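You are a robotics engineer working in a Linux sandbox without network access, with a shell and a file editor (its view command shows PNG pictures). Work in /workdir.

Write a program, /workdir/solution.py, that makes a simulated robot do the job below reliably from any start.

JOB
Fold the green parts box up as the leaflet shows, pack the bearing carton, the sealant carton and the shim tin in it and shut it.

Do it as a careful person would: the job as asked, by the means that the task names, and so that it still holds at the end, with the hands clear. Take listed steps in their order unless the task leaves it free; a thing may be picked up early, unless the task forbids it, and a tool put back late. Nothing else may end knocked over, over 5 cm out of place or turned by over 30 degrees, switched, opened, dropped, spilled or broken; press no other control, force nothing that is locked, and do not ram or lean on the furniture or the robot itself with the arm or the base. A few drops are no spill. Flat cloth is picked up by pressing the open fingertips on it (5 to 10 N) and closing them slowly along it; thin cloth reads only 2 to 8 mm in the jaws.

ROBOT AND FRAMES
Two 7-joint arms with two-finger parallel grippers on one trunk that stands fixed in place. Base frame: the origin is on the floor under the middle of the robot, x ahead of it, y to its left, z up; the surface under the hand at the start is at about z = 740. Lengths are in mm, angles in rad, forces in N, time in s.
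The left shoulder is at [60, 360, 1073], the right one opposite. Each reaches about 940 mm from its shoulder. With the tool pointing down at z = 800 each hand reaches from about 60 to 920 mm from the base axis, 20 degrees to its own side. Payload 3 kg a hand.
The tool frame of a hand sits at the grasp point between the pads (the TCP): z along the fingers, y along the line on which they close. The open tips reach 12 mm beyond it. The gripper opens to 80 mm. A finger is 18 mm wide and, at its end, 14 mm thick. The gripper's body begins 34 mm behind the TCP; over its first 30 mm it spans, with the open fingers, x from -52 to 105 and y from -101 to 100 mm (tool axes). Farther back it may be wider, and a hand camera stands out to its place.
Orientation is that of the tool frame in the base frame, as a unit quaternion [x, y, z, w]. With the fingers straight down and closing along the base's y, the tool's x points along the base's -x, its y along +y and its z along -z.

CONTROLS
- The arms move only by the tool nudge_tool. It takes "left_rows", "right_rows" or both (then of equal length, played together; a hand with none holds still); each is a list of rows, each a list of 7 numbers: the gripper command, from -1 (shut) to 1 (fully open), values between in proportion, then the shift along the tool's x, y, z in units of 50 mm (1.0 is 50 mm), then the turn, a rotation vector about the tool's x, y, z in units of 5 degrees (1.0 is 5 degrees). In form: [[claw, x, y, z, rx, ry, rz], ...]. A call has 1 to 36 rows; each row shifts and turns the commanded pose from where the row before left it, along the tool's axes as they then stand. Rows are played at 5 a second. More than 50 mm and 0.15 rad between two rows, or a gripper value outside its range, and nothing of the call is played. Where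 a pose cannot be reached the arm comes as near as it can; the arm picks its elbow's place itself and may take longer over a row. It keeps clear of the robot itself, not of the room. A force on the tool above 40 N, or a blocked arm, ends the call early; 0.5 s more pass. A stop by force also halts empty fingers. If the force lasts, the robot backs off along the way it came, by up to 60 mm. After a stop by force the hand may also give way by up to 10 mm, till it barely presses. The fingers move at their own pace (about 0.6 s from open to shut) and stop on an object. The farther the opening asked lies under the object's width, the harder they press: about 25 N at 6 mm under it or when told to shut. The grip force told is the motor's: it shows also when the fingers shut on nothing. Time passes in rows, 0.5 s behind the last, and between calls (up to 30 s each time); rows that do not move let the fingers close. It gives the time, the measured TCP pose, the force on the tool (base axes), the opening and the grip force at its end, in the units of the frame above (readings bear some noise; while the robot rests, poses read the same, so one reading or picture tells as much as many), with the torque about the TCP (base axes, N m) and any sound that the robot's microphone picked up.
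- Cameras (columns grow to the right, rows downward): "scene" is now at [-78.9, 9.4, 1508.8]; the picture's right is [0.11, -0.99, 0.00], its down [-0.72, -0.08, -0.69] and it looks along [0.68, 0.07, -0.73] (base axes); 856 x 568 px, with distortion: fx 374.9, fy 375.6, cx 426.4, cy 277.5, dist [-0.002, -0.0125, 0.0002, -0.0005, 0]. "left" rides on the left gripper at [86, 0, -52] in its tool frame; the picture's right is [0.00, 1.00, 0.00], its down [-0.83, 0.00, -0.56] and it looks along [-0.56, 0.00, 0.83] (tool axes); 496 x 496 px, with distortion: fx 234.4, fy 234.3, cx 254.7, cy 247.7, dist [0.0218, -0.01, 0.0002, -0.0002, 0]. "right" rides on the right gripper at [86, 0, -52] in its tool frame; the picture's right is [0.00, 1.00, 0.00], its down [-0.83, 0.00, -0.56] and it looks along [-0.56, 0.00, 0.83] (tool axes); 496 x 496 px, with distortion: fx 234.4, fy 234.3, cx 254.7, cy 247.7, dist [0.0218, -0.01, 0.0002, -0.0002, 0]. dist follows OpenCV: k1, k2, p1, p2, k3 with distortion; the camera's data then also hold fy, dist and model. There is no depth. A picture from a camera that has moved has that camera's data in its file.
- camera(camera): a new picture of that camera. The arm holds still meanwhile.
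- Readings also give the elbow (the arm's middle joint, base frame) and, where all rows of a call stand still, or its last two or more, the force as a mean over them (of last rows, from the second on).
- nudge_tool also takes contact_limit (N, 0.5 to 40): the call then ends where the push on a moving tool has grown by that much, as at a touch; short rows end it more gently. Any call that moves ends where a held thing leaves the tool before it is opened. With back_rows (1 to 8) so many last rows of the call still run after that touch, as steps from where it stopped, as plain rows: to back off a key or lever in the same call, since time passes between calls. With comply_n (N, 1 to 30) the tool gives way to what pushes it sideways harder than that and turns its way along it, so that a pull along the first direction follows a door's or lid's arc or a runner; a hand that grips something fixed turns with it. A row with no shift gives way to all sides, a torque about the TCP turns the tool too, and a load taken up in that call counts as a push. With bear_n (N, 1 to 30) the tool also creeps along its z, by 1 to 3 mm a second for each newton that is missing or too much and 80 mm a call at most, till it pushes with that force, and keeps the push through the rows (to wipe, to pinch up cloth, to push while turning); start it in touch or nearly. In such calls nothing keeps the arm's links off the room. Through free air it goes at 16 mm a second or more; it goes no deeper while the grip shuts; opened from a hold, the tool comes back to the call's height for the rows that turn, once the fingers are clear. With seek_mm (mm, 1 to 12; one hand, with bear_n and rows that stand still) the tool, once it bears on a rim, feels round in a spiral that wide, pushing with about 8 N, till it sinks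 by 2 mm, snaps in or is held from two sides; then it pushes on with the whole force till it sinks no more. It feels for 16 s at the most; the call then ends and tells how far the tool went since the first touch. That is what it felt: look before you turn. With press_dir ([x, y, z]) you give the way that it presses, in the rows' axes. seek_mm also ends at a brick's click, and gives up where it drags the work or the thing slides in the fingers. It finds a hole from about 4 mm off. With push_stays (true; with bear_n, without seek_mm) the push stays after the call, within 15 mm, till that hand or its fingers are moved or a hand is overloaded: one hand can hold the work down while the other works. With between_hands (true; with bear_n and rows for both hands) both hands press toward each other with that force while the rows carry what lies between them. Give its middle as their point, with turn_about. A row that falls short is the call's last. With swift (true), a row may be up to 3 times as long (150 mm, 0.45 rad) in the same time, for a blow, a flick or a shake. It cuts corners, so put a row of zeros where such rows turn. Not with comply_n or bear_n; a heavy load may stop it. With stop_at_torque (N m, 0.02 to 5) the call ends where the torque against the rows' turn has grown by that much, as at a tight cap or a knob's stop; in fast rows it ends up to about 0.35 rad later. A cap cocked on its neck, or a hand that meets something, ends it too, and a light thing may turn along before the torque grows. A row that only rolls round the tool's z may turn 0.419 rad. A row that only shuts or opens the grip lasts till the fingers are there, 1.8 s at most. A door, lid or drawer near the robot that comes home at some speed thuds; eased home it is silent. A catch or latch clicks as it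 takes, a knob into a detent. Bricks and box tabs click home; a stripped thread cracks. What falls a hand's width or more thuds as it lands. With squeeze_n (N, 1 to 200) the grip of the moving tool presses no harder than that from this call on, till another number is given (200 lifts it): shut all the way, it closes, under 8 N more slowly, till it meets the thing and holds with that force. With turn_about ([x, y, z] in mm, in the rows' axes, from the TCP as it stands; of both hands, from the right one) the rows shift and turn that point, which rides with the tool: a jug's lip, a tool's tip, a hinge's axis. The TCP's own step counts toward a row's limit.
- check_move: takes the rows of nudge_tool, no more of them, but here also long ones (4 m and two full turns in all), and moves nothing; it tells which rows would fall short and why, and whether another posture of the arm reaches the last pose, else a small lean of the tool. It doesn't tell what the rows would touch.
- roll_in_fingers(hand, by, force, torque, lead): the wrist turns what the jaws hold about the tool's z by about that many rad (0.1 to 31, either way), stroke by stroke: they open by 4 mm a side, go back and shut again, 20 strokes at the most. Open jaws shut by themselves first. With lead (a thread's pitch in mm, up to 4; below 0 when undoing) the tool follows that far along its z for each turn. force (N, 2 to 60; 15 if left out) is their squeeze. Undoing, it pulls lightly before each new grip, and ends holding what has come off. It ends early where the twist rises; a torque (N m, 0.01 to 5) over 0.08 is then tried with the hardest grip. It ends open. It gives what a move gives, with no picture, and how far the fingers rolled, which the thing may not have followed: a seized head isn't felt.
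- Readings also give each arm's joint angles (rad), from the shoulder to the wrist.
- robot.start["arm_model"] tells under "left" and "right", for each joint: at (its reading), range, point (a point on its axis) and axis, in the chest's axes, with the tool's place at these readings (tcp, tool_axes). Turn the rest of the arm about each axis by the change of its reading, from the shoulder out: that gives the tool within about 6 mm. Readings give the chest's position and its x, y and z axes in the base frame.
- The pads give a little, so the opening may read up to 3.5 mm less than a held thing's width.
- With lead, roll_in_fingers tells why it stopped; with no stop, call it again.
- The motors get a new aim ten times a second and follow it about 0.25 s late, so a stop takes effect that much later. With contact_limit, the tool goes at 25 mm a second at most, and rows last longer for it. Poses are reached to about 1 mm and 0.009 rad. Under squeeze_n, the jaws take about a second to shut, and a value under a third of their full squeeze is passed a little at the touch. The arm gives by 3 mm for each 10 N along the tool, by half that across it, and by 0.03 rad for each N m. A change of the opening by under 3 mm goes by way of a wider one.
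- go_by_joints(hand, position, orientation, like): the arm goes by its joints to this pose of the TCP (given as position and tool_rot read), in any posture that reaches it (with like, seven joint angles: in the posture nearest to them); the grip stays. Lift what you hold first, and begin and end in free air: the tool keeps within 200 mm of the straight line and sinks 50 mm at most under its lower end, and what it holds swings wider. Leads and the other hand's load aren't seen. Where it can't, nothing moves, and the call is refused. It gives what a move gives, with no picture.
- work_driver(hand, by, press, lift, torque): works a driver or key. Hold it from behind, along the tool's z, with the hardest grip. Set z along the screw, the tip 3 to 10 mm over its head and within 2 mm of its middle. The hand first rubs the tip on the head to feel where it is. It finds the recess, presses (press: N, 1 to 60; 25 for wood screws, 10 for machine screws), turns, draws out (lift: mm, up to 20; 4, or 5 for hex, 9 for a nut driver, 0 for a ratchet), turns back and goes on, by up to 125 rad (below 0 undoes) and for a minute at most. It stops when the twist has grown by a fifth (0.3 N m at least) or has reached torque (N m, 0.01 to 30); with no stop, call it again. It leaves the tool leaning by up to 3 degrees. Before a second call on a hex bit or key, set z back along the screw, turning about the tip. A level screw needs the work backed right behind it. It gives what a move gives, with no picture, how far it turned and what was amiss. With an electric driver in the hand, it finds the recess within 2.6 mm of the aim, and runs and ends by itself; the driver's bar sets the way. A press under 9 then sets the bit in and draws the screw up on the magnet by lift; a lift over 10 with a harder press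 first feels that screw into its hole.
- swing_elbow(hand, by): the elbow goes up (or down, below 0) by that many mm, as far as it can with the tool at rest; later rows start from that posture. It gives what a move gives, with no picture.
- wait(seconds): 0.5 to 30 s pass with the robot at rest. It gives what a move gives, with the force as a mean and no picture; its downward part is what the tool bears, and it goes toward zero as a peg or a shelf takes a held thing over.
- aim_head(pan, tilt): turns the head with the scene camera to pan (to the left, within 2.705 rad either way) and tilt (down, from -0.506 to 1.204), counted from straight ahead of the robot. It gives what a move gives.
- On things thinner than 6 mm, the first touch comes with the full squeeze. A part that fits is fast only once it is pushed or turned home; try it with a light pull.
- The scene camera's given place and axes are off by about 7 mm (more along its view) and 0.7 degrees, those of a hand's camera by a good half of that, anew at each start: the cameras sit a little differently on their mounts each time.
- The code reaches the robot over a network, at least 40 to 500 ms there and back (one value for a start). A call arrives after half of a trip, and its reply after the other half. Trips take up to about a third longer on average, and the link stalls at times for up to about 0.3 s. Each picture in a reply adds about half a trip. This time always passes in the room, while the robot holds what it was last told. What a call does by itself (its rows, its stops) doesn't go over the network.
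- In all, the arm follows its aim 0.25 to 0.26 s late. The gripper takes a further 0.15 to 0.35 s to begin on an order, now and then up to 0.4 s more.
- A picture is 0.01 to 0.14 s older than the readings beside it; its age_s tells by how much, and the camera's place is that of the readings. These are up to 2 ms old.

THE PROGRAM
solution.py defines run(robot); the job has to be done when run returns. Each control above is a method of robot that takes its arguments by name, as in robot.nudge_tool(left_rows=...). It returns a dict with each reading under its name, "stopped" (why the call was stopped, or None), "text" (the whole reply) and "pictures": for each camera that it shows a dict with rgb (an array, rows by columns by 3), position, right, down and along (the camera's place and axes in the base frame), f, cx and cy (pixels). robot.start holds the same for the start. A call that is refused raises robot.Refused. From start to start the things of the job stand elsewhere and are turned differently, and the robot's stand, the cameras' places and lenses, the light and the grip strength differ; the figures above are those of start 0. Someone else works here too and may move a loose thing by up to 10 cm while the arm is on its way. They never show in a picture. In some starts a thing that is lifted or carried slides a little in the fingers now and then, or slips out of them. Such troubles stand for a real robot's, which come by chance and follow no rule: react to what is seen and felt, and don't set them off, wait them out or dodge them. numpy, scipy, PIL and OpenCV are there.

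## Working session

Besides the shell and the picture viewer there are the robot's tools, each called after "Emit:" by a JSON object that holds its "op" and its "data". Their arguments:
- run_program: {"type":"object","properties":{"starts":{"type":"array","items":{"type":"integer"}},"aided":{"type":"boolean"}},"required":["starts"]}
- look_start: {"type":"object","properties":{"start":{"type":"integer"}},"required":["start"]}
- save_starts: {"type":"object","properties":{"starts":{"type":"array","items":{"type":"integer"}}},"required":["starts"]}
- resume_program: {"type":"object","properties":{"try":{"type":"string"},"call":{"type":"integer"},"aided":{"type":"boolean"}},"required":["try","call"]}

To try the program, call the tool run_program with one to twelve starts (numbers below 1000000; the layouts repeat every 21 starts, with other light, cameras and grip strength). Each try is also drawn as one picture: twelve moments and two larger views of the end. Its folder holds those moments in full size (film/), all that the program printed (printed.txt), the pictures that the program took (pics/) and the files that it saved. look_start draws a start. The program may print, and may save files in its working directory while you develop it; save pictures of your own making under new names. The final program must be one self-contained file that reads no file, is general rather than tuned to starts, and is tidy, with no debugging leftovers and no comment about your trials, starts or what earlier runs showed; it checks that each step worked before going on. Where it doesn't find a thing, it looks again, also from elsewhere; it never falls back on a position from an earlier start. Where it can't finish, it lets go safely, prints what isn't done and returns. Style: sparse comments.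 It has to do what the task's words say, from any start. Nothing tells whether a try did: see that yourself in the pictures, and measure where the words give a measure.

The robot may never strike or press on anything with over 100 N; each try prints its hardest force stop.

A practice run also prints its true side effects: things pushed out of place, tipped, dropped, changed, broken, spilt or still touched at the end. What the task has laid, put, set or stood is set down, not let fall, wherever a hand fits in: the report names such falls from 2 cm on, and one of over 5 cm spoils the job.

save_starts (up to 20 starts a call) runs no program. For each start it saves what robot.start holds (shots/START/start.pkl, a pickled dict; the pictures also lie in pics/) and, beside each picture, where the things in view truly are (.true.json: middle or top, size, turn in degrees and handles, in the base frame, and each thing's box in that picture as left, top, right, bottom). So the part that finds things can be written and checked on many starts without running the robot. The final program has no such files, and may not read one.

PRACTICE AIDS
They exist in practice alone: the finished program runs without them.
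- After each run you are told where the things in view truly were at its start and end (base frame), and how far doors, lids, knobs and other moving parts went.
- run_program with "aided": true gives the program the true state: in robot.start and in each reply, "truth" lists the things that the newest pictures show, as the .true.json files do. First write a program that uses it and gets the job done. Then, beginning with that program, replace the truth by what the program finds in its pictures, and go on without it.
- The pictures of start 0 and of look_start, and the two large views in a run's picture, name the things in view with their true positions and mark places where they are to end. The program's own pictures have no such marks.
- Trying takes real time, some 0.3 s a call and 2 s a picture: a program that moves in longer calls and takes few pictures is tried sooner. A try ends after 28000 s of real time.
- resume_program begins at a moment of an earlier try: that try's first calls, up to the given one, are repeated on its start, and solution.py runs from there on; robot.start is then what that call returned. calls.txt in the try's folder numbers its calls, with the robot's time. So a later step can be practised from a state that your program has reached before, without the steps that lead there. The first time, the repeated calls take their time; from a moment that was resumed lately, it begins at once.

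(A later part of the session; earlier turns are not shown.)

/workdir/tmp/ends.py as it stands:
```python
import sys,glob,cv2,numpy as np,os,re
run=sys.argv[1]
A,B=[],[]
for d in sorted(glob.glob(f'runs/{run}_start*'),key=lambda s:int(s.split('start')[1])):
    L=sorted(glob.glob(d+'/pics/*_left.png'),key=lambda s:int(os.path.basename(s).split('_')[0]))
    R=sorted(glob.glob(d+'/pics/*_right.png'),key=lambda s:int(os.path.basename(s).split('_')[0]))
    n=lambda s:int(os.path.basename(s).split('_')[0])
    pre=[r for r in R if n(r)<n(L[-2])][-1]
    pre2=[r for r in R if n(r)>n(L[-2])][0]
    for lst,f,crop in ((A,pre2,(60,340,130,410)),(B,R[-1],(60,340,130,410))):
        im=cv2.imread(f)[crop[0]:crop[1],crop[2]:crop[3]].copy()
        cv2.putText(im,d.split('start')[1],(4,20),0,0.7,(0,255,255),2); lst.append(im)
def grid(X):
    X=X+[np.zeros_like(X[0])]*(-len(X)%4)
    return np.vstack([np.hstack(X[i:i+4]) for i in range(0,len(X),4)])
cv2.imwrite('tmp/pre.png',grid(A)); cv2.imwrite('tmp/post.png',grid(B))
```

```bash
cd /workdir && cat src/a_core.py; cat tmp/mock.py | head -150
```

```text
import re
from contextlib import suppress
from functools import cache
from itertools import product

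import cv2
import numpy as np
from scipy.ndimage import map_coordinates
from scipy.optimize import least_squares
from scipy.spatial import ConvexHull
from scipy.spatial.transform import Rotation as Rot

TABLE = 740.0
TIP = 12.5
HANDS = ('left', 'right')
SHOULDER = {'left': np.array([60.0, 360.0]), 'right': np.array([60.0, -360.0])}
YAW_MID = {'left': -65.0, 'right': 65.0}
DOWN = Rot.from_quat([0, 1, 0, 0])
UP = np.array([0.0, 0.0, 1.0])


class Trouble(Exception):
    """The job can't go on."""


class Miss(Exception):
    """This go at a step has failed; it may be tried again."""


def vec(*a):
    return np.array(a, float)


def turn(axis, deg):
    return Rot.from_rotvec(np.radians(deg) * np.asarray(axis, float))


def wrap(deg, mid=0.0, span=360.0):
    return (deg - mid + span / 2) % span - span / 2 + mid


def cosd(deg):
    return np.cos(np.radians(deg))


def sind(deg):
    return np.sin(np.radians(deg))


def inward(hand, p):
    way = np.append(SHOULDER[hand] - p[:2], 0)
    return way / np.linalg.norm(way)


def drawn_in(hand, p, radius=760):
    return p + inward(hand, p) * max(np.linalg.norm(p[:2] - SHOULDER[hand]) - radius, 0)


def attitude(yaw, lean=(0, 0)):
    """Fingers down, turned by yaw, with the wrist leant toward the level vector lean (degrees)."""
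    return turn((-lean[1], lean[0], 0), 1) * turn(UP, yaw) * DOWN


def yaw_and_lean(hand, R):
    back = -R.apply(UP)
    side = np.hypot(back[0], back[1])
    lean = back[:2] / max(side, 1e-9) * np.degrees(np.arctan2(side, back[2]))
    x = (attitude(0, lean) * DOWN.inv()).inv().apply(-R.apply([1, 0, 0]))
    return wrap(np.degrees(np.arctan2(x[1], x[0])), YAW_MID[hand]), lean


def tip_drop(R, width=0):
    """How far the lowest corner of the fingers lies under the TCP."""
    return max(-R.apply([x, y, TIP])[2] for x in (-9, 9) for y in (-width / 2 - 14, width / 2 + 14))


class Frame:
    """Level frame on the table. For the box: u across, v toward the lid, origin under the floor's middle."""

    def __init__(self, x, y, yaw):
        self.origin = vec(x, y, TABLE)
        self.yaw = yaw
        self.R = turn(UP, yaw)

    def point(self, u, v, z=0):
        return self.origin + self.R.apply([u, v, z])

    def way(self, u, v, z=0):
        return self.R.apply([u, v, z])

    def local(self, p):
        return self.R.inv().apply(p - self.origin)

    def tool(self, yaw, lean_u=0, lean_v=0):
        return self.R * attitude(yaw, (lean_u, lean_v))


class Arms:
    """Moves the hands through poses given in the base frame."""

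    def __init__(self, robot):
        self.robot = robot
        self.reply = robot.start
        self.width = {h: float(np.clip(self.opening(h), 0, 80)) for h in HANDS}
        self.aim = {h: self.pose(h) for h in HANDS}
        self.readings = {h: 1 for h in HANDS}
        self.clicks = 0

    def note(self, reply):
        self.reply = reply
        self.clicks += (reply.get('heard') or '').count('click')

    def pose(self, hand):
        return vec(*self.reply[hand + '_position']), Rot.from_quat(self.reply[hand + '_tool_rot'])

    def force(self, hand):
        return vec(*self.reply.get(hand + '_mean force', self.reply[hand + '_force']))

    def opening(self, hand):
        return self.reply[hand + '_grip_width']

    def plan(self, paths, step):
        """Cut the paths into equally many short steps (position, orientation, opening)."""
        trail = {h: [(*self.aim[h], self.width[h])] for h in paths}
        for goals in zip(*paths.values()):
            legs = [(h, p - trail[h][-1][0], (trail[h][-1][1].inv() * R).as_rotvec(), w) for h, (p, R, *w) in zip(paths, goals)]
            n = int(np.ceil(max(max(1, np.linalg.norm(d) / step - 1e-6, np.linalg.norm(spin) / 0.14) for _, d, spin, _ in legs)))
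            for h, d, spin, w in legs:
                p0, R0, w0 = trail[h][-1]
                trail[h] += [(p0 + d * i / n, R0 * Rot.from_rotvec(spin * i / n), w[0] if w else w0) for i in range(1, n + 1)]
        return trail

    def play(self, paths, step=40, press=None, free=False, carrying=False, **options):
        """paths: for each hand equally many (position, orientation[, opening]). True if all was played."""
        trail = self.plan(paths, step)
        first = next(iter(paths))
        if press is not None:
            options['press_dir'] = self.aim[first][1].inv().apply(press).tolist()
        for i in range(0, len(trail[first]) - 1, 36):
            parts = {h: trail[h][i:i + 37] for h in paths}
            rows = {h + '_rows': [[float(x) for x in (w / 40 - 1, *R0.inv().apply(p - p0) / 50, *np.degrees((R0.inv() * R).as_rotvec()) / 5)]
                                  for (p0, R0, _), (p, R, w) in zip(part, part[1:])] for h, part in parts.items()}
            self.note(self.robot.nudge_tool(**rows, **options))
            text = self.reply['text']
            cut = bool(self.reply['stopped']) or 'out of reach' in text
            for h, part in parts.items():
                self.aim[h], self.width[h] = part[-1][:2], part[-1][2]
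                if cut and 'as much as was asked' not in text:
                    self.aim[h], self.readings[h] = self.pose(h), 0
                elif cut or 'bear_n' in options:
                    self.aim[h], self.readings[h] = (self.pose(h)[0], self.aim[h][1]), 0
                elif free and np.linalg.norm(self.force(h)) < 2.5:
                    self.resync(h)
            row = not carrying and re.search(r'stopped in row (\d+).{0,20}the held thing left', text)
            if row and i + int(row[1]) < len(trail[first]) - 1:
                return self.play({h: trail[h][i + int(row[1]) + 1:] for h in paths}, 49, press, free, **options)
            if cut:
                return bool(row)
        return True

    def resync(self, hand):
        """In free air the readings scatter about the commanded pose, so their mean is taken for it."""
        self.readings[hand] = min(self.readings[hand] + 1, 4)
        (p, R), (p1, R1), k = self.aim[hand], self.pose(hand), 1 / self.readings[hand]
        self.aim[hand] = (p + k * (p1 - p), R * Rot.from_rotvec(k * (R.inv() * R1).as_rotvec()))

    def rides_high(self, hand, tolerance):
        """Whether the resting hand stands above its aim. If so, its next move makes up for that."""
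        p, R = self.aim[hand]
        high = self.pose(hand)[0][2] - p[2]
        if high > tolerance:
            self.aim[hand] = (p + 0.8 * high * UP, R)
        return high > tolerance

    def must(self, paths, **options):
        if not self.play(paths, **options):
            raise Miss

    def go(self, hand, p, R=None, width=None, **options):
        R = self.aim[hand][1] if R is None else R
        return self.play({hand: [(p, R, self.width[hand] if width is None else width)]}, **options)

    def shift(self, hand, d, **options):
        return self.go(hand, self.aim[hand][0] + d, **options)

    def stay(self, hand, rows=3, width=None, **options):
        return self.play({hand: [(*self.aim[hand], self.width[hand] if width is None else width)] * rows}, **options)

    def grip(self, hand, width, squeeze=200):
        """Set the fingers and wait till they stand still."""
        for _ in range(6):
            before = self.opening(hand)
            self.stay(hand, 4, width, squeeze_n=squeeze)
            now = self.opening(hand)
            if abs(now - width) < 1.5 or abs(now - before) < 0.5:
                break
        return now

    def wait(self, seconds):
        self.note(self.robot.wait(seconds=seconds))

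    def flight(self, hand, p, R, width, over):
        p0, R0 = self.aim[hand]
        a, b = (vec(q[0], q[1], max(q[2], TABLE + TIP + over)) for q in (p0, p))
        (yaw0, lean0), (yaw1, lean1) = yaw_and_lean(hand, R0), yaw_and_lean(hand, R)
        path = [(a, R0, self.width[hand])]
        for t in (1 / 3, 2 / 3, 1):
            path.append((a + t * (b - a), attitude(yaw0 + t * (yaw1 - yaw0), lean0 + t * (lean1 - lean0)), width))
        return path + [(p, R, width)]

    def fly(self, goals, over=95, slack=4, step=48):
        """Up, across and down to the goals (position, orientation, opening) of one hand or both."""
        off = np.inf
        for attempt in range(3):
            if off < 15:
                for h in goals:
                    self.aim[h], self.readings[h] = (self.pose(h)[0], self.aim[h][1]), 1
            self.play({h: [goal] if off < 15 else self.flight(h, *goal, over) for h, goal in goals.items()}, step, free=True)
            if self.reply['stopped'] and 'force' in self.reply['stopped']:
                break
            off = max(np.linalg.norm(self.pose(h)[0] - goal[0]) for h, goal in goals.items())
            if off < slack + attempt:
                return
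        raise Miss

    def retire(self, hand, p):
        """Take the open hand to a place high over the bench, by its joints if the wrist has wound up."""
        if abs(self.reply[hand + '_joint angles'][4]) < 1.5:
            with suppress(Miss):
                return self.fly({hand: (p, attitude(0), 80)}, 180, 40)
        self.shift(hand, max(TABLE + 200 - self.aim[hand][0][2], 5) * UP, width=80)
        with suppress(self.robot.Refused):
            self.note(self.robot.go_by_joints(hand=hand, position=p.tolist(), orientation=[0, 1, 0, 0], like=[0, 0.3, 0, 1.9, 0, 1, 0]))
        self.aim[hand], self.readings[hand] = self.pose(hand), 1

    def touch(self, hand, d, force=3):
        """Creep along d; True if something was met."""
        return not self.shift(hand, d, step=1.5, contact_limit=force)

    def lean_on(self, hand, force):
        """Press down harder, to about this force. The arm gives outward under load, so it is drawn in as well."""
        f = self.force(hand)
        more = max(force - f[2], 0)
        self.shift(hand, np.append(f[:2] / 5, -more / 2.1) + 0.1 * more * inward(hand, self.aim[hand][0]), step=1)
from lib import *
exec(''.join(open('/workdir/src/'+f).read() for f in ('c_fold.py','d_pack.py','m_main.py')))
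def SHOW(*a): pass
import inspect,kin,os
GAP=os.environ.get('GAP'); CACHE={}; GAPS={}
class Rob:
    class Refused(Exception): pass
    def __init__(s,i):
        s.i=i; T=truth(i); s.T=T; s.t=0; s.calls=0; s.bad=set(); s.moves=[]
        s.P={'left':(vec(480,293,998),DOWN),'right':(vec(648,-197,1003),DOWN)}; s.w={'left':80,'right':80}; s.f={h:[0,0,0] for h in HANDS}
        s.items={n:[*T[n]['centre'][:2],T[n]['yaw']] for n in THINGS}; s.held=None; s.start=s.rep()
    def rep(s,**k):
        r=dict(text='',stopped=None,t=s.t,**k)
        for h in HANDS: r.update({h+'_position':s.P[h][0].tolist(),h+'_tool_rot':s.P[h][1].as_quat().tolist(),h+'_grip_width':s.w[h],h+'_force':s.f[h],h+'_joint angles':[0]*7})
        return r
    def check(s,k,names):
        P=dict(s.P); n=len(k.get('left_rows') or k.get('right_rows'))
        for i in range(n):
            for h in HANDS:
                if k.get(h+'_rows'):
                    r=k[h+'_rows'][i]; p,R=P[h]; P[h]=(p+R.apply(vec(*r[1:4])*50),R*Rot.from_rotvec(np.radians(vec(*r[4:])*5)))
            if np.linalg.norm(P['left'][0]-P['right'][0])>420 or (i%2 and i<n-1): continue
            S=[]
            for h in HANDS:
                key=(h,*np.round(P[h][0]/3),*np.round(P[h][1].as_rotvec()*40))
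                if key not in CACHE: CACHE[key]=kin.spheres(h,kin.ik(h,*P[h],0.2)[0])
                S.append(CACHE[key])
            a,b=S; g=(np.linalg.norm(a[:,None,:3]-b[None,:,:3],axis=2)-a[:,None,3]-b[None,:,3]).min()
            who=tuple([x for x in names if x not in('play','go','fly','must','shift','<lambda>','achieve','stay','grip')][:3])
            GAPS[who]=min(GAPS.get(who,(999,)),(g,s.calls,i,str(P['left'][0]),str(P['right'][0])))
    def wait(s,seconds): s.t+=seconds; return s.rep(heard='click, click')
    def nudge_tool(s,**k):
        s.calls+=1; names=[f.function for f in inspect.stack()[1:9]]
        if GAP: s.check(k,names)
        for h in HANDS:
            rows=k.get(h+'_rows')
            if not rows: continue
            assert 1<=len(rows)<=36; n=len(rows)
            for r in rows:
                assert np.linalg.norm(r[1:4])<=1 and np.radians(np.linalg.norm(r[4:])*5)<=0.15 and -1<=r[0]<=1,(r,names)
                p,R=s.P[h]; s.P[h]=(p+R.apply(vec(*r[1:4])*50),R*Rot.from_rotvec(np.radians(vec(*r[4:])*5)))
                p,R=s.P[h]; axis=R.apply(UP); d=np.append(SHOULDER[h],1073)-(p-207*axis); al=d@axis
                e=np.hypot(al,np.linalg.norm(d-al*axis)-88)-719
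                roll=wrap(yaw_and_lean(h,R)[0]-np.degrees(np.arctan2(-d[1],-d[0]))-(45 if h=='right' else -45))
                who=[x for x in names if x not in('play','go','fly','must','shift','<lambda>','achieve','stay','grip')][:2]
                if e>0 or abs(roll)>158: s.bad.add((h[0],*who,'reach' if e>0 else 'roll'))
            s.w[h]=(r[0]+1)*40
            s.f[h]=[0,0,k['bear_n']] if k.get('push_stays') else [0,0,35] if 'lean_on' in names else [0,0,0]
            if r[0]==-1:
                if 'take' in names and not s.held:
                    nm=min(s.items,key=lambda n:np.linalg.norm(s.items[n][:2]-p[:2])); it=s.items[nm]
                    s.held=(h,nm,R.inv().apply(vec(*it[:2],750)-p),it[2]-yaw_and_lean(h,R)[0],R,it[2]); s.moves.append(h[0]+nm[2]+'%.0f'%np.linalg.norm(yaw_and_lean(h,R)[1]))
                if s.held and s.held[0]==h:
                    s.w[h]=THINGS[s.held[1]][0][1]; s.items[s.held[1]]=[*(p+R.apply(s.held[2]))[:2],s.held[5]+np.degrees((R*s.held[4].inv()).as_rotvec()[2])]
                if 'drag' in names or 'lock_front' in names: s.w[h]=9
                if 'raise_back' in names and h=='left': s.w[h]=2.5
            elif s.held and s.held[0]==h: s.held=None
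        s.t+=n*0.2+1
        return s.rep()
def fb(self):
    r=self.arms.robot; b=r.T['green parts box']; self.fit.state[:3]=*b['centre'][:2],b['yaw']
    return [view(p) for p in sorted(glob.glob(f'shots/{r.i}/pics/*.png')) if 'scene' not in p]
Folder.find_blank=fb
Eyes.views=lambda self,*c:[None]*len(c)
BoxFinder.search=BoxFinder.swing=lambda *a:None; BoxFinder.refine=lambda *a:1
def sight(self,view,name,least=0):
    it=self.arms.robot.items[name]; self.things[name]=thing_at(name,*it,3*self.in_tray(vec(*it[:2],740))); return True
Packer.sight=sight
for i in map(int,sys.argv[1:]) if sys.argv[1:] else range(20):
    r=Rob(i); t=time.time(); print(i,end=' '); run(r); print('   ',r.calls,int(r.t),'%.0fs'%(time.time()-t),r.moves,sorted(r.bad))
for k,g in GAPS.items():
    if g[0]<20: print(k,int(g[0]),*g[1:])
```

```bash
cd /workdir && sed -n 1,140p src/c_fold.py; cat src/z_dbg.py
```

```text
FINGER = np.array([(x, y * max(14, 14 - (z + 7) * 2 / 3), z) for x in (-9, 9) for y in (-1, 1) for z in np.arange(TIP, -26, -2)])
BLANK_PLACE = Frame(640, 130, -2)
TRAY_PLACE = Frame(640, -35, -3)


class Pusher:
    """Poses of the shut fingers at a crease: r is measured outward from it, z up from the table."""

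    def __init__(self, origin, out, along, R, drift=0):
        self.origin, self.out, self.along, self.R, self.drift = origin, out, along, R, drift

    def pose(self, r, z, roll=15, skew=0, corner=1):
        Q = turn(np.cross(UP, self.along), roll) * turn(np.cross(self.along, self.out), skew)
        side = corner * 14 * self.along
        return self.origin + r * self.out + z * UP + side - Q.apply(side - 9 * self.out - TIP * UP), Q * self.R, 0

    def on_flap(self, length, angle):
        r = length - 10
        if angle < 75:
            p, R, _ = self.pose(length * cosd(angle) - 2, length * sind(angle) - 12)
        else:
            p, R, _ = self.pose(r * cosd(angle), 1.5 + r * sind(angle) - 1.5 * cosd(angle))
        return p + np.interp(angle, [55, 90], [0, self.drift]) * self.along, R, 0


def arc(start, end, step=7):
    return np.linspace(start, end, int(abs(end - start) / step) + 2)[1:]


def between(a, b, t):
    return Frame(*(a.origin + t * (b.origin - a.origin))[:2], a.yaw + t * (b.yaw - a.yaw))


class Folder:
    """Sees and folds the box."""

    def __init__(self, arms, eyes):
        self.arms, self.eyes = arms, eyes
        self.fit = BoxFinder()

    @property
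    def box(self):
        return Frame(*self.fit.state[:3])

    def find_blank(self):
        """Find the flat blank, and calibrate both hand cameras on it from three sides. Returns those views."""
        arms, eyes, fit = self.arms, self.eyes, self.fit
        for attempt in range(3):
            if attempt:
                arms.fly({h: (vec(500, s * (200 + 120 * attempt), 1040), attitude(0), 80) for h, s in zip(HANDS, (1, -1))})
            eyes.reset()
            views = eyes.views('scene', *HANDS)
            fit.state[:3] = 700, 200, 0
            fit.search(views, 260 + 60 * attempt, 20, 42 + 24 * attempt, 6)
            fit.search(views, 18, 6, 6, 2)
            lid, front = np.minimum(self.box.point(-20, 240), (660, 560, TABLE)), np.minimum(self.box.point(-20, -150), (660, 80, TABLE))
            scene, views = views[0], []
            for yaw, height in ((0, 230), (80, 160), (150, 200)):
                arms.fly({'left': (lid + height * UP, attitude(-yaw), 80), 'right': (front + height * UP, attitude(yaw), 80)}, slack=40)
                views += eyes.views(*HANDS)
            fit.search(views, 18, 6, 6, 2)
            if fit.refine(views, (16, 11, 7, 5, 4, 3), [eyes.mounts[h] for h in HANDS]) > 0.7:
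                fit.refine(views + [scene], (9, 6, 4, 3), [scene.mount])
                return views
        raise Trouble('the flat box was not found')

    def look(self, *creases):
        """Measure the box's place and angles; the named creases may have turned far."""
        fit, tall = self.fit, self.fit['back'] > 0.5 or 'lid' in creases
        known = fit.state.copy()
        for attempt in range(3):
            fit.state = known.copy()
            spots = [('left', (-140, 200, 290), 0), ('right', (-140, -110, 290), 0)] if tall else [('left', (0, 235, 220), -90), ('right', (0, -110, 220), 90)]
            self.part()
            for hand, (u, v, z), yaw in spots[::-1] if self.box.local(self.arms.aim['right'][0])[1] > 50 else spots:
                p = drawn_in(hand, self.box.point(u + 20 * attempt, v, z + 35 * attempt))
                with suppress(Miss):
                    self.arms.fly({hand: (p, self.box.tool(yaw), 80)}, z - 30, 40)
            views = self.eyes.views(*HANDS)
            if attempt:
                fit.search(views + self.eyes.views('scene'), 140, 14, 30, 5)
            if self.measure(views, creases) > 0.6:
                return
        raise Trouble('the box is no longer seen as it should be')

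    def part(self):
        """Take the lifted hands apart, so that they can rise and turn freely."""
        aim = self.arms.aim
        short = 270 - (aim['left'][0] - aim['right'][0])[1]
        if short > 10:
            self.arms.play({h: [(aim[h][0] + vec(0, short * share, 0), aim[h][1])] for h, share in zip(HANDS, (0.3, -0.7))}, free=True)

    def measure(self, views, creases):
        fit = self.fit
        for _ in range(2):
            fit.search(views, 24, 6, 10, 2)
            fit.refine(views, (7, 4))
            for name in creases:
                if name == 'inner':
                    fit.swing(views, ('front', 'top', 'inner'), [(90, 89, 91), (35, 17, 6), *product(range(30, 75, 4), (30, 55), (45, 60, 75))])
                elif name == 'front':
                    fit.swing(views, ('front', 'top', 'inner'), [(0, 0, 0), *product(range(3, 75, 3), [17], [6])])
                elif name == 'lid':
                    fit.swing(views, ('back', 'lid'), [(a, b - a) for a, b in product(range(0, 91, 6), range(0, 184, 3)) if -7 < b - a < min(2 * a, 97)])
                else:
                    fit.swing(views, [name], np.arange(-20 if name[0] == 'ear' else 0, 125, 5))
            quality = fit.refine(views, (5, 3, 3))
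            if quality > 0.8:
                break
        return quality

    def back_off(self):
        arms = self.arms
        for hand in HANDS:
            if arms.width[hand] < 1.5 < arms.opening(hand):
                arms.grip(hand, 40)
            arms.shift(hand, max(TABLE + 130 - arms.aim[hand][0][2], 20) * UP, free=True)

    def achieve(self, what, done, act, *creases, tries=6):
        """Act and look, till it is done."""
        for _ in range(tries):
            if done():
                return
            try:
                act()
            except Miss:
                self.back_off()
            self.look(*creases)
        if not done():
            raise Trouble(what + ' did not work')

    def near(self, place, distance, spin):
        return np.linalg.norm(self.box.origin - place.origin) < distance and abs(self.box.yaw - place.yaw) < spin

    def hold(self, hand, u, v, R, force=28, draw=0.1):
        """Pin the card to the table with the fingertips."""
        arms, drop = self.arms, tip_drop(R)
        arms.fly({hand: (self.box.point(u, v, drop + 12), R, 0)})


np.set_printoptions(precision=1, suppress=True, linewidth=200)
import json, pickle, traceback
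DBG = {'truth': {}, 'n': 0}
import builtins
def print(*a, **k):
    with open('dbg.txt', 'a') as f: builtins.print(*a, **k, file=f)
    if a and str(a[0]).startswith(('Not done', 'The box')): builtins.print(*a)
ABBR = {'front': 'front wall', 'top': 'wall top', 'inner': 'inner wall', 'back': 'back wall', 'lid': 'lid', 'flap': 'lid flap'}
for _s, _n in ((-1, 'left'), (1, 'right')):
    ABBR.update({('side', _s): _n + ' side', ('wing', _s): _n + ' lid wing', ('ear', _s, 1): _n + ' back ear', ('ear', _s, -1): _n + ' front ear'})
ab = lambda n: ''.join(w[0] for w in n.split()).upper()


def _note(self, r, old=Arms.note):
    old(self, r)
    open('log.txt', 'a').write(json.dumps({k: (v if isinstance(v, (str, float, int, type(None))) else list(v)) for k, v in r.items() if k not in ('pictures', 'truth', 'chest axes')}) + '\n')
    known = ('stops so far', 't:', 'left_', 'right_', 'chest', 'head', 'left joints', 'right joints')
    for l in r['text'].split('\n'):
        if not l.startswith(known) and 'as much as was asked' not in l and 'held thing' not in l: print('  ! t%.0f' % r['t'], l[:150])
Arms.note = _note


def _views(self, *cams):
    out = []
    for c in cams:
        r = self.robot.camera(camera=c)
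        DBG['truth'].update({x['name'].replace('green parts box ', ''): x for x in r.get('truth', [])})
        if c not in self.gains:
            self.gains[c] = View(c, r['pictures'][c], self.mounts[c]).white_balance(); print('  gains', c, np.round(self.gains[c], 2).tolist())
        out.append(View(c, r['pictures'][c], self.mounts[c], self.gains[c]))
    DBG['views'] = DBG.get('views', [])[-5:] + out
    return out
Eyes.views = _views


def _refine(self, views, *a, old=BoxFinder.refine, **k):
    before = self.state.copy()
    q = old(self, views, *a, **k)
    DBG['q'] = q; DBG['last'] = views
    return q
BoxFinder.refine = _refine


def REPORT(self, tag, before):
    T, f = DBG['truth'], self.fit
    b = T.get('green parts box')
    DBG['n'] += 1
    pickle.dump(dict(tag=tag, before=before, after=f.state.copy(), truth=dict(T), views=[(v.camera, {**v.picture, 'rgb': cv2.imencode('.png', v.picture['rgb'])[1]}, v.mount.copy()) for v in DBG['last']]), open('look%02d.pkl' % DBG['n'], 'wb'))
    s = ' '.join(f"{ab(ABBR[n])}={f[n]:.0f}" + (f"/{T[ABBR[n]]['now']:.0f}" if ABBR[n] in T else '') for n in Card.NAMES[1:]
                 if n in tag or (n == 'back' and 'lid' in tag) or (ABBR[n] in T and abs(T[ABBR[n]]['now'] - f[n]) > 4))
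    print('t%.0f L%d q%.2f' % (self.arms.reply['t'], DBG['n'], DBG['q']), f.state[:3], 'err', f.state[:3] - [*b['centre'][:2], b['yaw']] if b else '', s)


def _look(self, *creases, old=Folder.look):
    DBG['truth'] = {}; before = self.fit.state.copy()
    try:
        old(self, *creases)
    except Trouble:
        print('  LOOK FAILED')
        raise
    finally:
        REPORT(self, creases, before)
Folder.look = _look


def _find_blank(self, old=Folder.find_blank):
    try:
        return old(self)
    finally:
        REPORT(self, (), self.fit.state.copy()); print('  mounts', *[np.round(m, 2).tolist() for m in list(self.eyes.mounts.values())[:2]])
Folder.find_blank = _find_blank


def _sight(self, view, name, *a, old=Packer.sight):
    ok = old(self, view, name, *a)
    T = DBG['truth'].get(name)
    if not ok: print('  unseen', name, '%.2f' % find_thing(view, name)[0], T and T['centre'])
    elif T:
        t = self.things[name]; e = np.append(t.origin[:2] - T['centre'][:2], wrap(t.yaw - T['yaw'], 0, 90) * (name != 'shim tin'))
        if np.abs(e).max() > 4: print('  off', name, e)
    return ok
Packer.sight = _sight


def _take(self, hand, name, *a, old=Packer.take):
    g = old(self, hand, name, *a)
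    print('t%.0f take' % self.arms.reply['t'], name[:4], hand, g and '%s lean %s' % (g[0], yaw_and_lean(hand, g[1])[1]), '%.1f' % self.arms.opening(hand))
    return g
Packer.take = _take


def _bring(self, hand, name, path, old=Packer.bring):
    old(self, hand, name, path); print('  brought', not self.mishap, path[-1][-1][0])
Packer.bring = _bring


def _bear(self, hand, pusher, path, force, old=Folder.bear_along):
    try:
        old(self, hand, pusher, path, force)
    finally:
        pass
Folder.bear_along = _bear


def _miss(self, *a):
    print('  MISS', [(f.name, f.lineno) for f in traceback.extract_stack()[-5:-1]])
Miss.__init__ = _miss


def _lean(self, hand, force, old=Arms.lean_on):
    old(self, hand, force); print('  lean %.0f z%.1f w%.1f' % (self.force(hand)[2], self.pose(hand)[0][2], self.opening(hand)), self.clicks, end='')
Arms.lean_on = _lean


def SHOW(job, tag='', cams='scene'):
    DBG['truth'] = {}
    job.eyes.views(*cams.split()); T = DBG['truth']
    b = T.get('green parts box', {})
    print(tag, FORCE(job, 'left'), FORCE(job, 'right'), *[int(x) for x in b.get('centre', [])], b.get('yaw'), b.get('tilt') or '', ' '.join(f"{ab(n)}={t['now']:.1f}" for n, t in T.items() if ab(n) in ('BW', 'L', 'LF', 'LLW', 'RLW')))


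def FORCE(job, h):
    return job.box.R.inv().apply(job.arms.force(h))


def _pinit(self, *a, old=Packer.__init__):
    old(self, *a); DBG['packer'] = self
Packer.__init__ = _pinit


def _report(self, tag, before, old=REPORT):
    old(self, tag, before)
    P = DBG.get('packer')
    json.dump(dict(t=self.arms.reply['t'], state=self.fit.state.tolist(), mounts={k: v.tolist() for k, v in self.eyes.mounts.items()}, clicks=self.arms.clicks,
                   things={n: [*t.origin[:2], t.yaw, t.floor] for n, t in (P.things if P else {}).items()}), open('state%02d.json' % DBG['n'], 'w'), default=float)
REPORT = _report


def ANG(job, tag, names, cams='scene', hand='right'):
    DBG['truth'] = {}
    job.eyes.views(*cams.split()); T = DBG['truth']
    print(tag, FORCE(job, hand), 'w%.1f' % job.arms.opening(hand), ' '.join(f"{ab(n)}={t['now']:.0f}" for n, t in T.items() if ab(n) in names.split()))


def _survey(self, views, name, old=Packer.survey):
    ok = old(self, views, name); t = self.things.get(name); T = DBG['truth'].get(name)
    print('  survey', name[:4], ok, t and vec(*t.origin[:2], t.floor, t.yaw), T and (T['centre'], T['yaw'], T.get('tilt')))
    return ok
Packer.survey = _survey
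```

```bash
cd /workdir; cat tmp/lib.py; cat tmp/mc.py; python3 tmp/ends.py 076
```

```text
import json,glob,sys,time,pickle
sys.path.insert(0,'/workdir/tmp')
from mont import mont
import os; SRC=os.environ.get('SRC','/workdir/src/'); OLD='bak' in SRC
exec(''.join(open(SRC+f).read() for f in ('a_core.py','b_see.py')))
np.set_printoptions(precision=1,suppress=True,linewidth=200)
def pic(p):
    p=p.replace('.png',''); c=json.load(open(p+'.json')); c['rgb']=cv2.imread(p+'.png')[...,::-1].copy(); return c
FAULTS=dict(none=(1,1,1),b16=(1.6,)*3,b24=(2.4,)*3,dark=(.25,)*3,red=(1.5,.95,.7),blue=(.7,1,1.45),green=(.78,1.15,.8),mag=(1.15,.8,1.15),blur=None,noise=None)
def spoil(p,fault):
    im=np.float32(p['rgb'])
    if fault=='blur': im=cv2.GaussianBlur(im,(0,0),2.2)+np.random.default_rng(0).normal(0,1,im.shape)
    elif fault=='noise': im=im+np.random.default_rng(0).normal(0,10,im.shape)
    else: im=im*FAULTS[fault]+np.random.default_rng(0).normal(0,0.7,im.shape)*(fault!='none')
    return {**p,'rgb':np.uint8(np.clip(np.round(im),0,255))}
def mk(cam,p,mount,first,fault='none'):
    if OLD: return View(cam,spoil(p,fault),mount)
    return View(cam,spoil(p,fault),mount,View(cam,spoil(first,fault),mount).white_balance())
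def view(p,mounts=None,fault='none'):
    cam=p.replace('.png','').split('_')[-1]
    return mk(cam,pic(p),mounts[cam] if mounts else np.zeros(6),pic(os.path.dirname(p)+'/000_'+cam),fault)
def truth(i):
    T={}
    for f in glob.glob(f'/workdir/shots/{i}/pics/*.true.json'):
        d=json.load(open(f)); d=d if isinstance(d,list) else d.get('things',d)
        for t in d: T[t['name']]=t
    return T
def draw(F,v,s=2,win=2):
    im=cv2.resize(v.picture['rgb'][...,::-1],None,fx=s,fy=s,interpolation=cv2.INTER_CUBIC)
    pick,q,n,off=F.match(F.state,v,win)
    for a,o in zip(q,off):
        cv2.circle(im,tuple(int(x) for x in (a+0.5)*s*16),22,(0,0,255) if not abs(o)<1.3 else (255,0,255) if abs(o)>0.6 else (0,255,255),-1,cv2.LINE_AA,4)
    return im
def load(p):
    d=pickle.load(open(p,'rb')); M={}
    d['views']=[View(c,{**q,'rgb':cv2.imdecode(q['rgb'],1)},M.setdefault(c,m)) for c,q,m in d['views']]; d['M']=M
    return d
from mocklib import *
import io,contextlib
from multiprocessing import Pool
def one(seed):
    g=np.random.default_rng(seed); r=Rob(seed%20); arms=Arms(r); F=Folder(arms,Eyes(r)); V=F.find_blank()
    P=Packer(arms,Eyes(r),room_map(V,F.box)); tray=Frame(648,-35,0)
    r.items={n:list(Packer.STANDS[n]) for n in THINGS}; n=list(THINGS)[seed%3]
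    while True:
        a=g.uniform(0,6.28); d=g.uniform(30,110); it=[r.items[n][0]+d*np.cos(a),r.items[n][1]+d*np.sin(a),r.items[n][2]+g.uniform(-45,45)]
        if seed%2: it=[g.uniform(590,720),g.uniform(-200,60),g.uniform(0,180)]
        t=thing_at(n,*it); rim=t.rim(); L=np.abs(tray.local(rim)[:,:2])
        inside=(L<88).all(); out=((L[:,0]>95)|(L[:,1]>100)).all()
        if (inside or out) and rim[:,0].min()>540 and rim[:,1].min()>-298 and all(thing_at(m,*r.items[m]).gap(rim)>4 for m in THINGS if m!=n and not(inside)): break
    r.items[n]=it; it=np.round(it); t0=time.time()
    F.fit.state[:3]=648,-35,0
    try: P.pack(F); res='ok'
    except (Trouble,Miss) as e: res=str(e)
    edge=max(np.abs(tray.local(thing_at(m,*r.items[m]).rim())[:,:2]).max() for m in THINGS)
    return seed,n[:4],it,'in' if inside else 'out',res,int(edge),r.moves,int(time.time()-t0)
R=Pool(2).map(one,range(int(sys.argv[1]),int(sys.argv[2])))
for x in R:
    if x[4]!='ok' or x[5]>80: print(*x)
print(len(R),'bad',sum(x[4]!='ok' for x in R),'tmax',max(x[7] for x in R))
```

```bash
cd /workdir && python3 -c "
import cv2,numpy as np
d='runs/076_start78/pics/'
im=[cv2.imread(d+n+'.png') for n in ('021_right','030_right','035_right','038_right')]
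s=cv2.imread(d+'041_scene.png')[100:380,200:696]; s=cv2.resize(s,None,fx=2,fy=2)
cv2.imwrite('tmp/v.png',np.vstack([np.hstack(im[:2]),np.hstack(im[2:]),s]))
"
```

```text
(no output)
```

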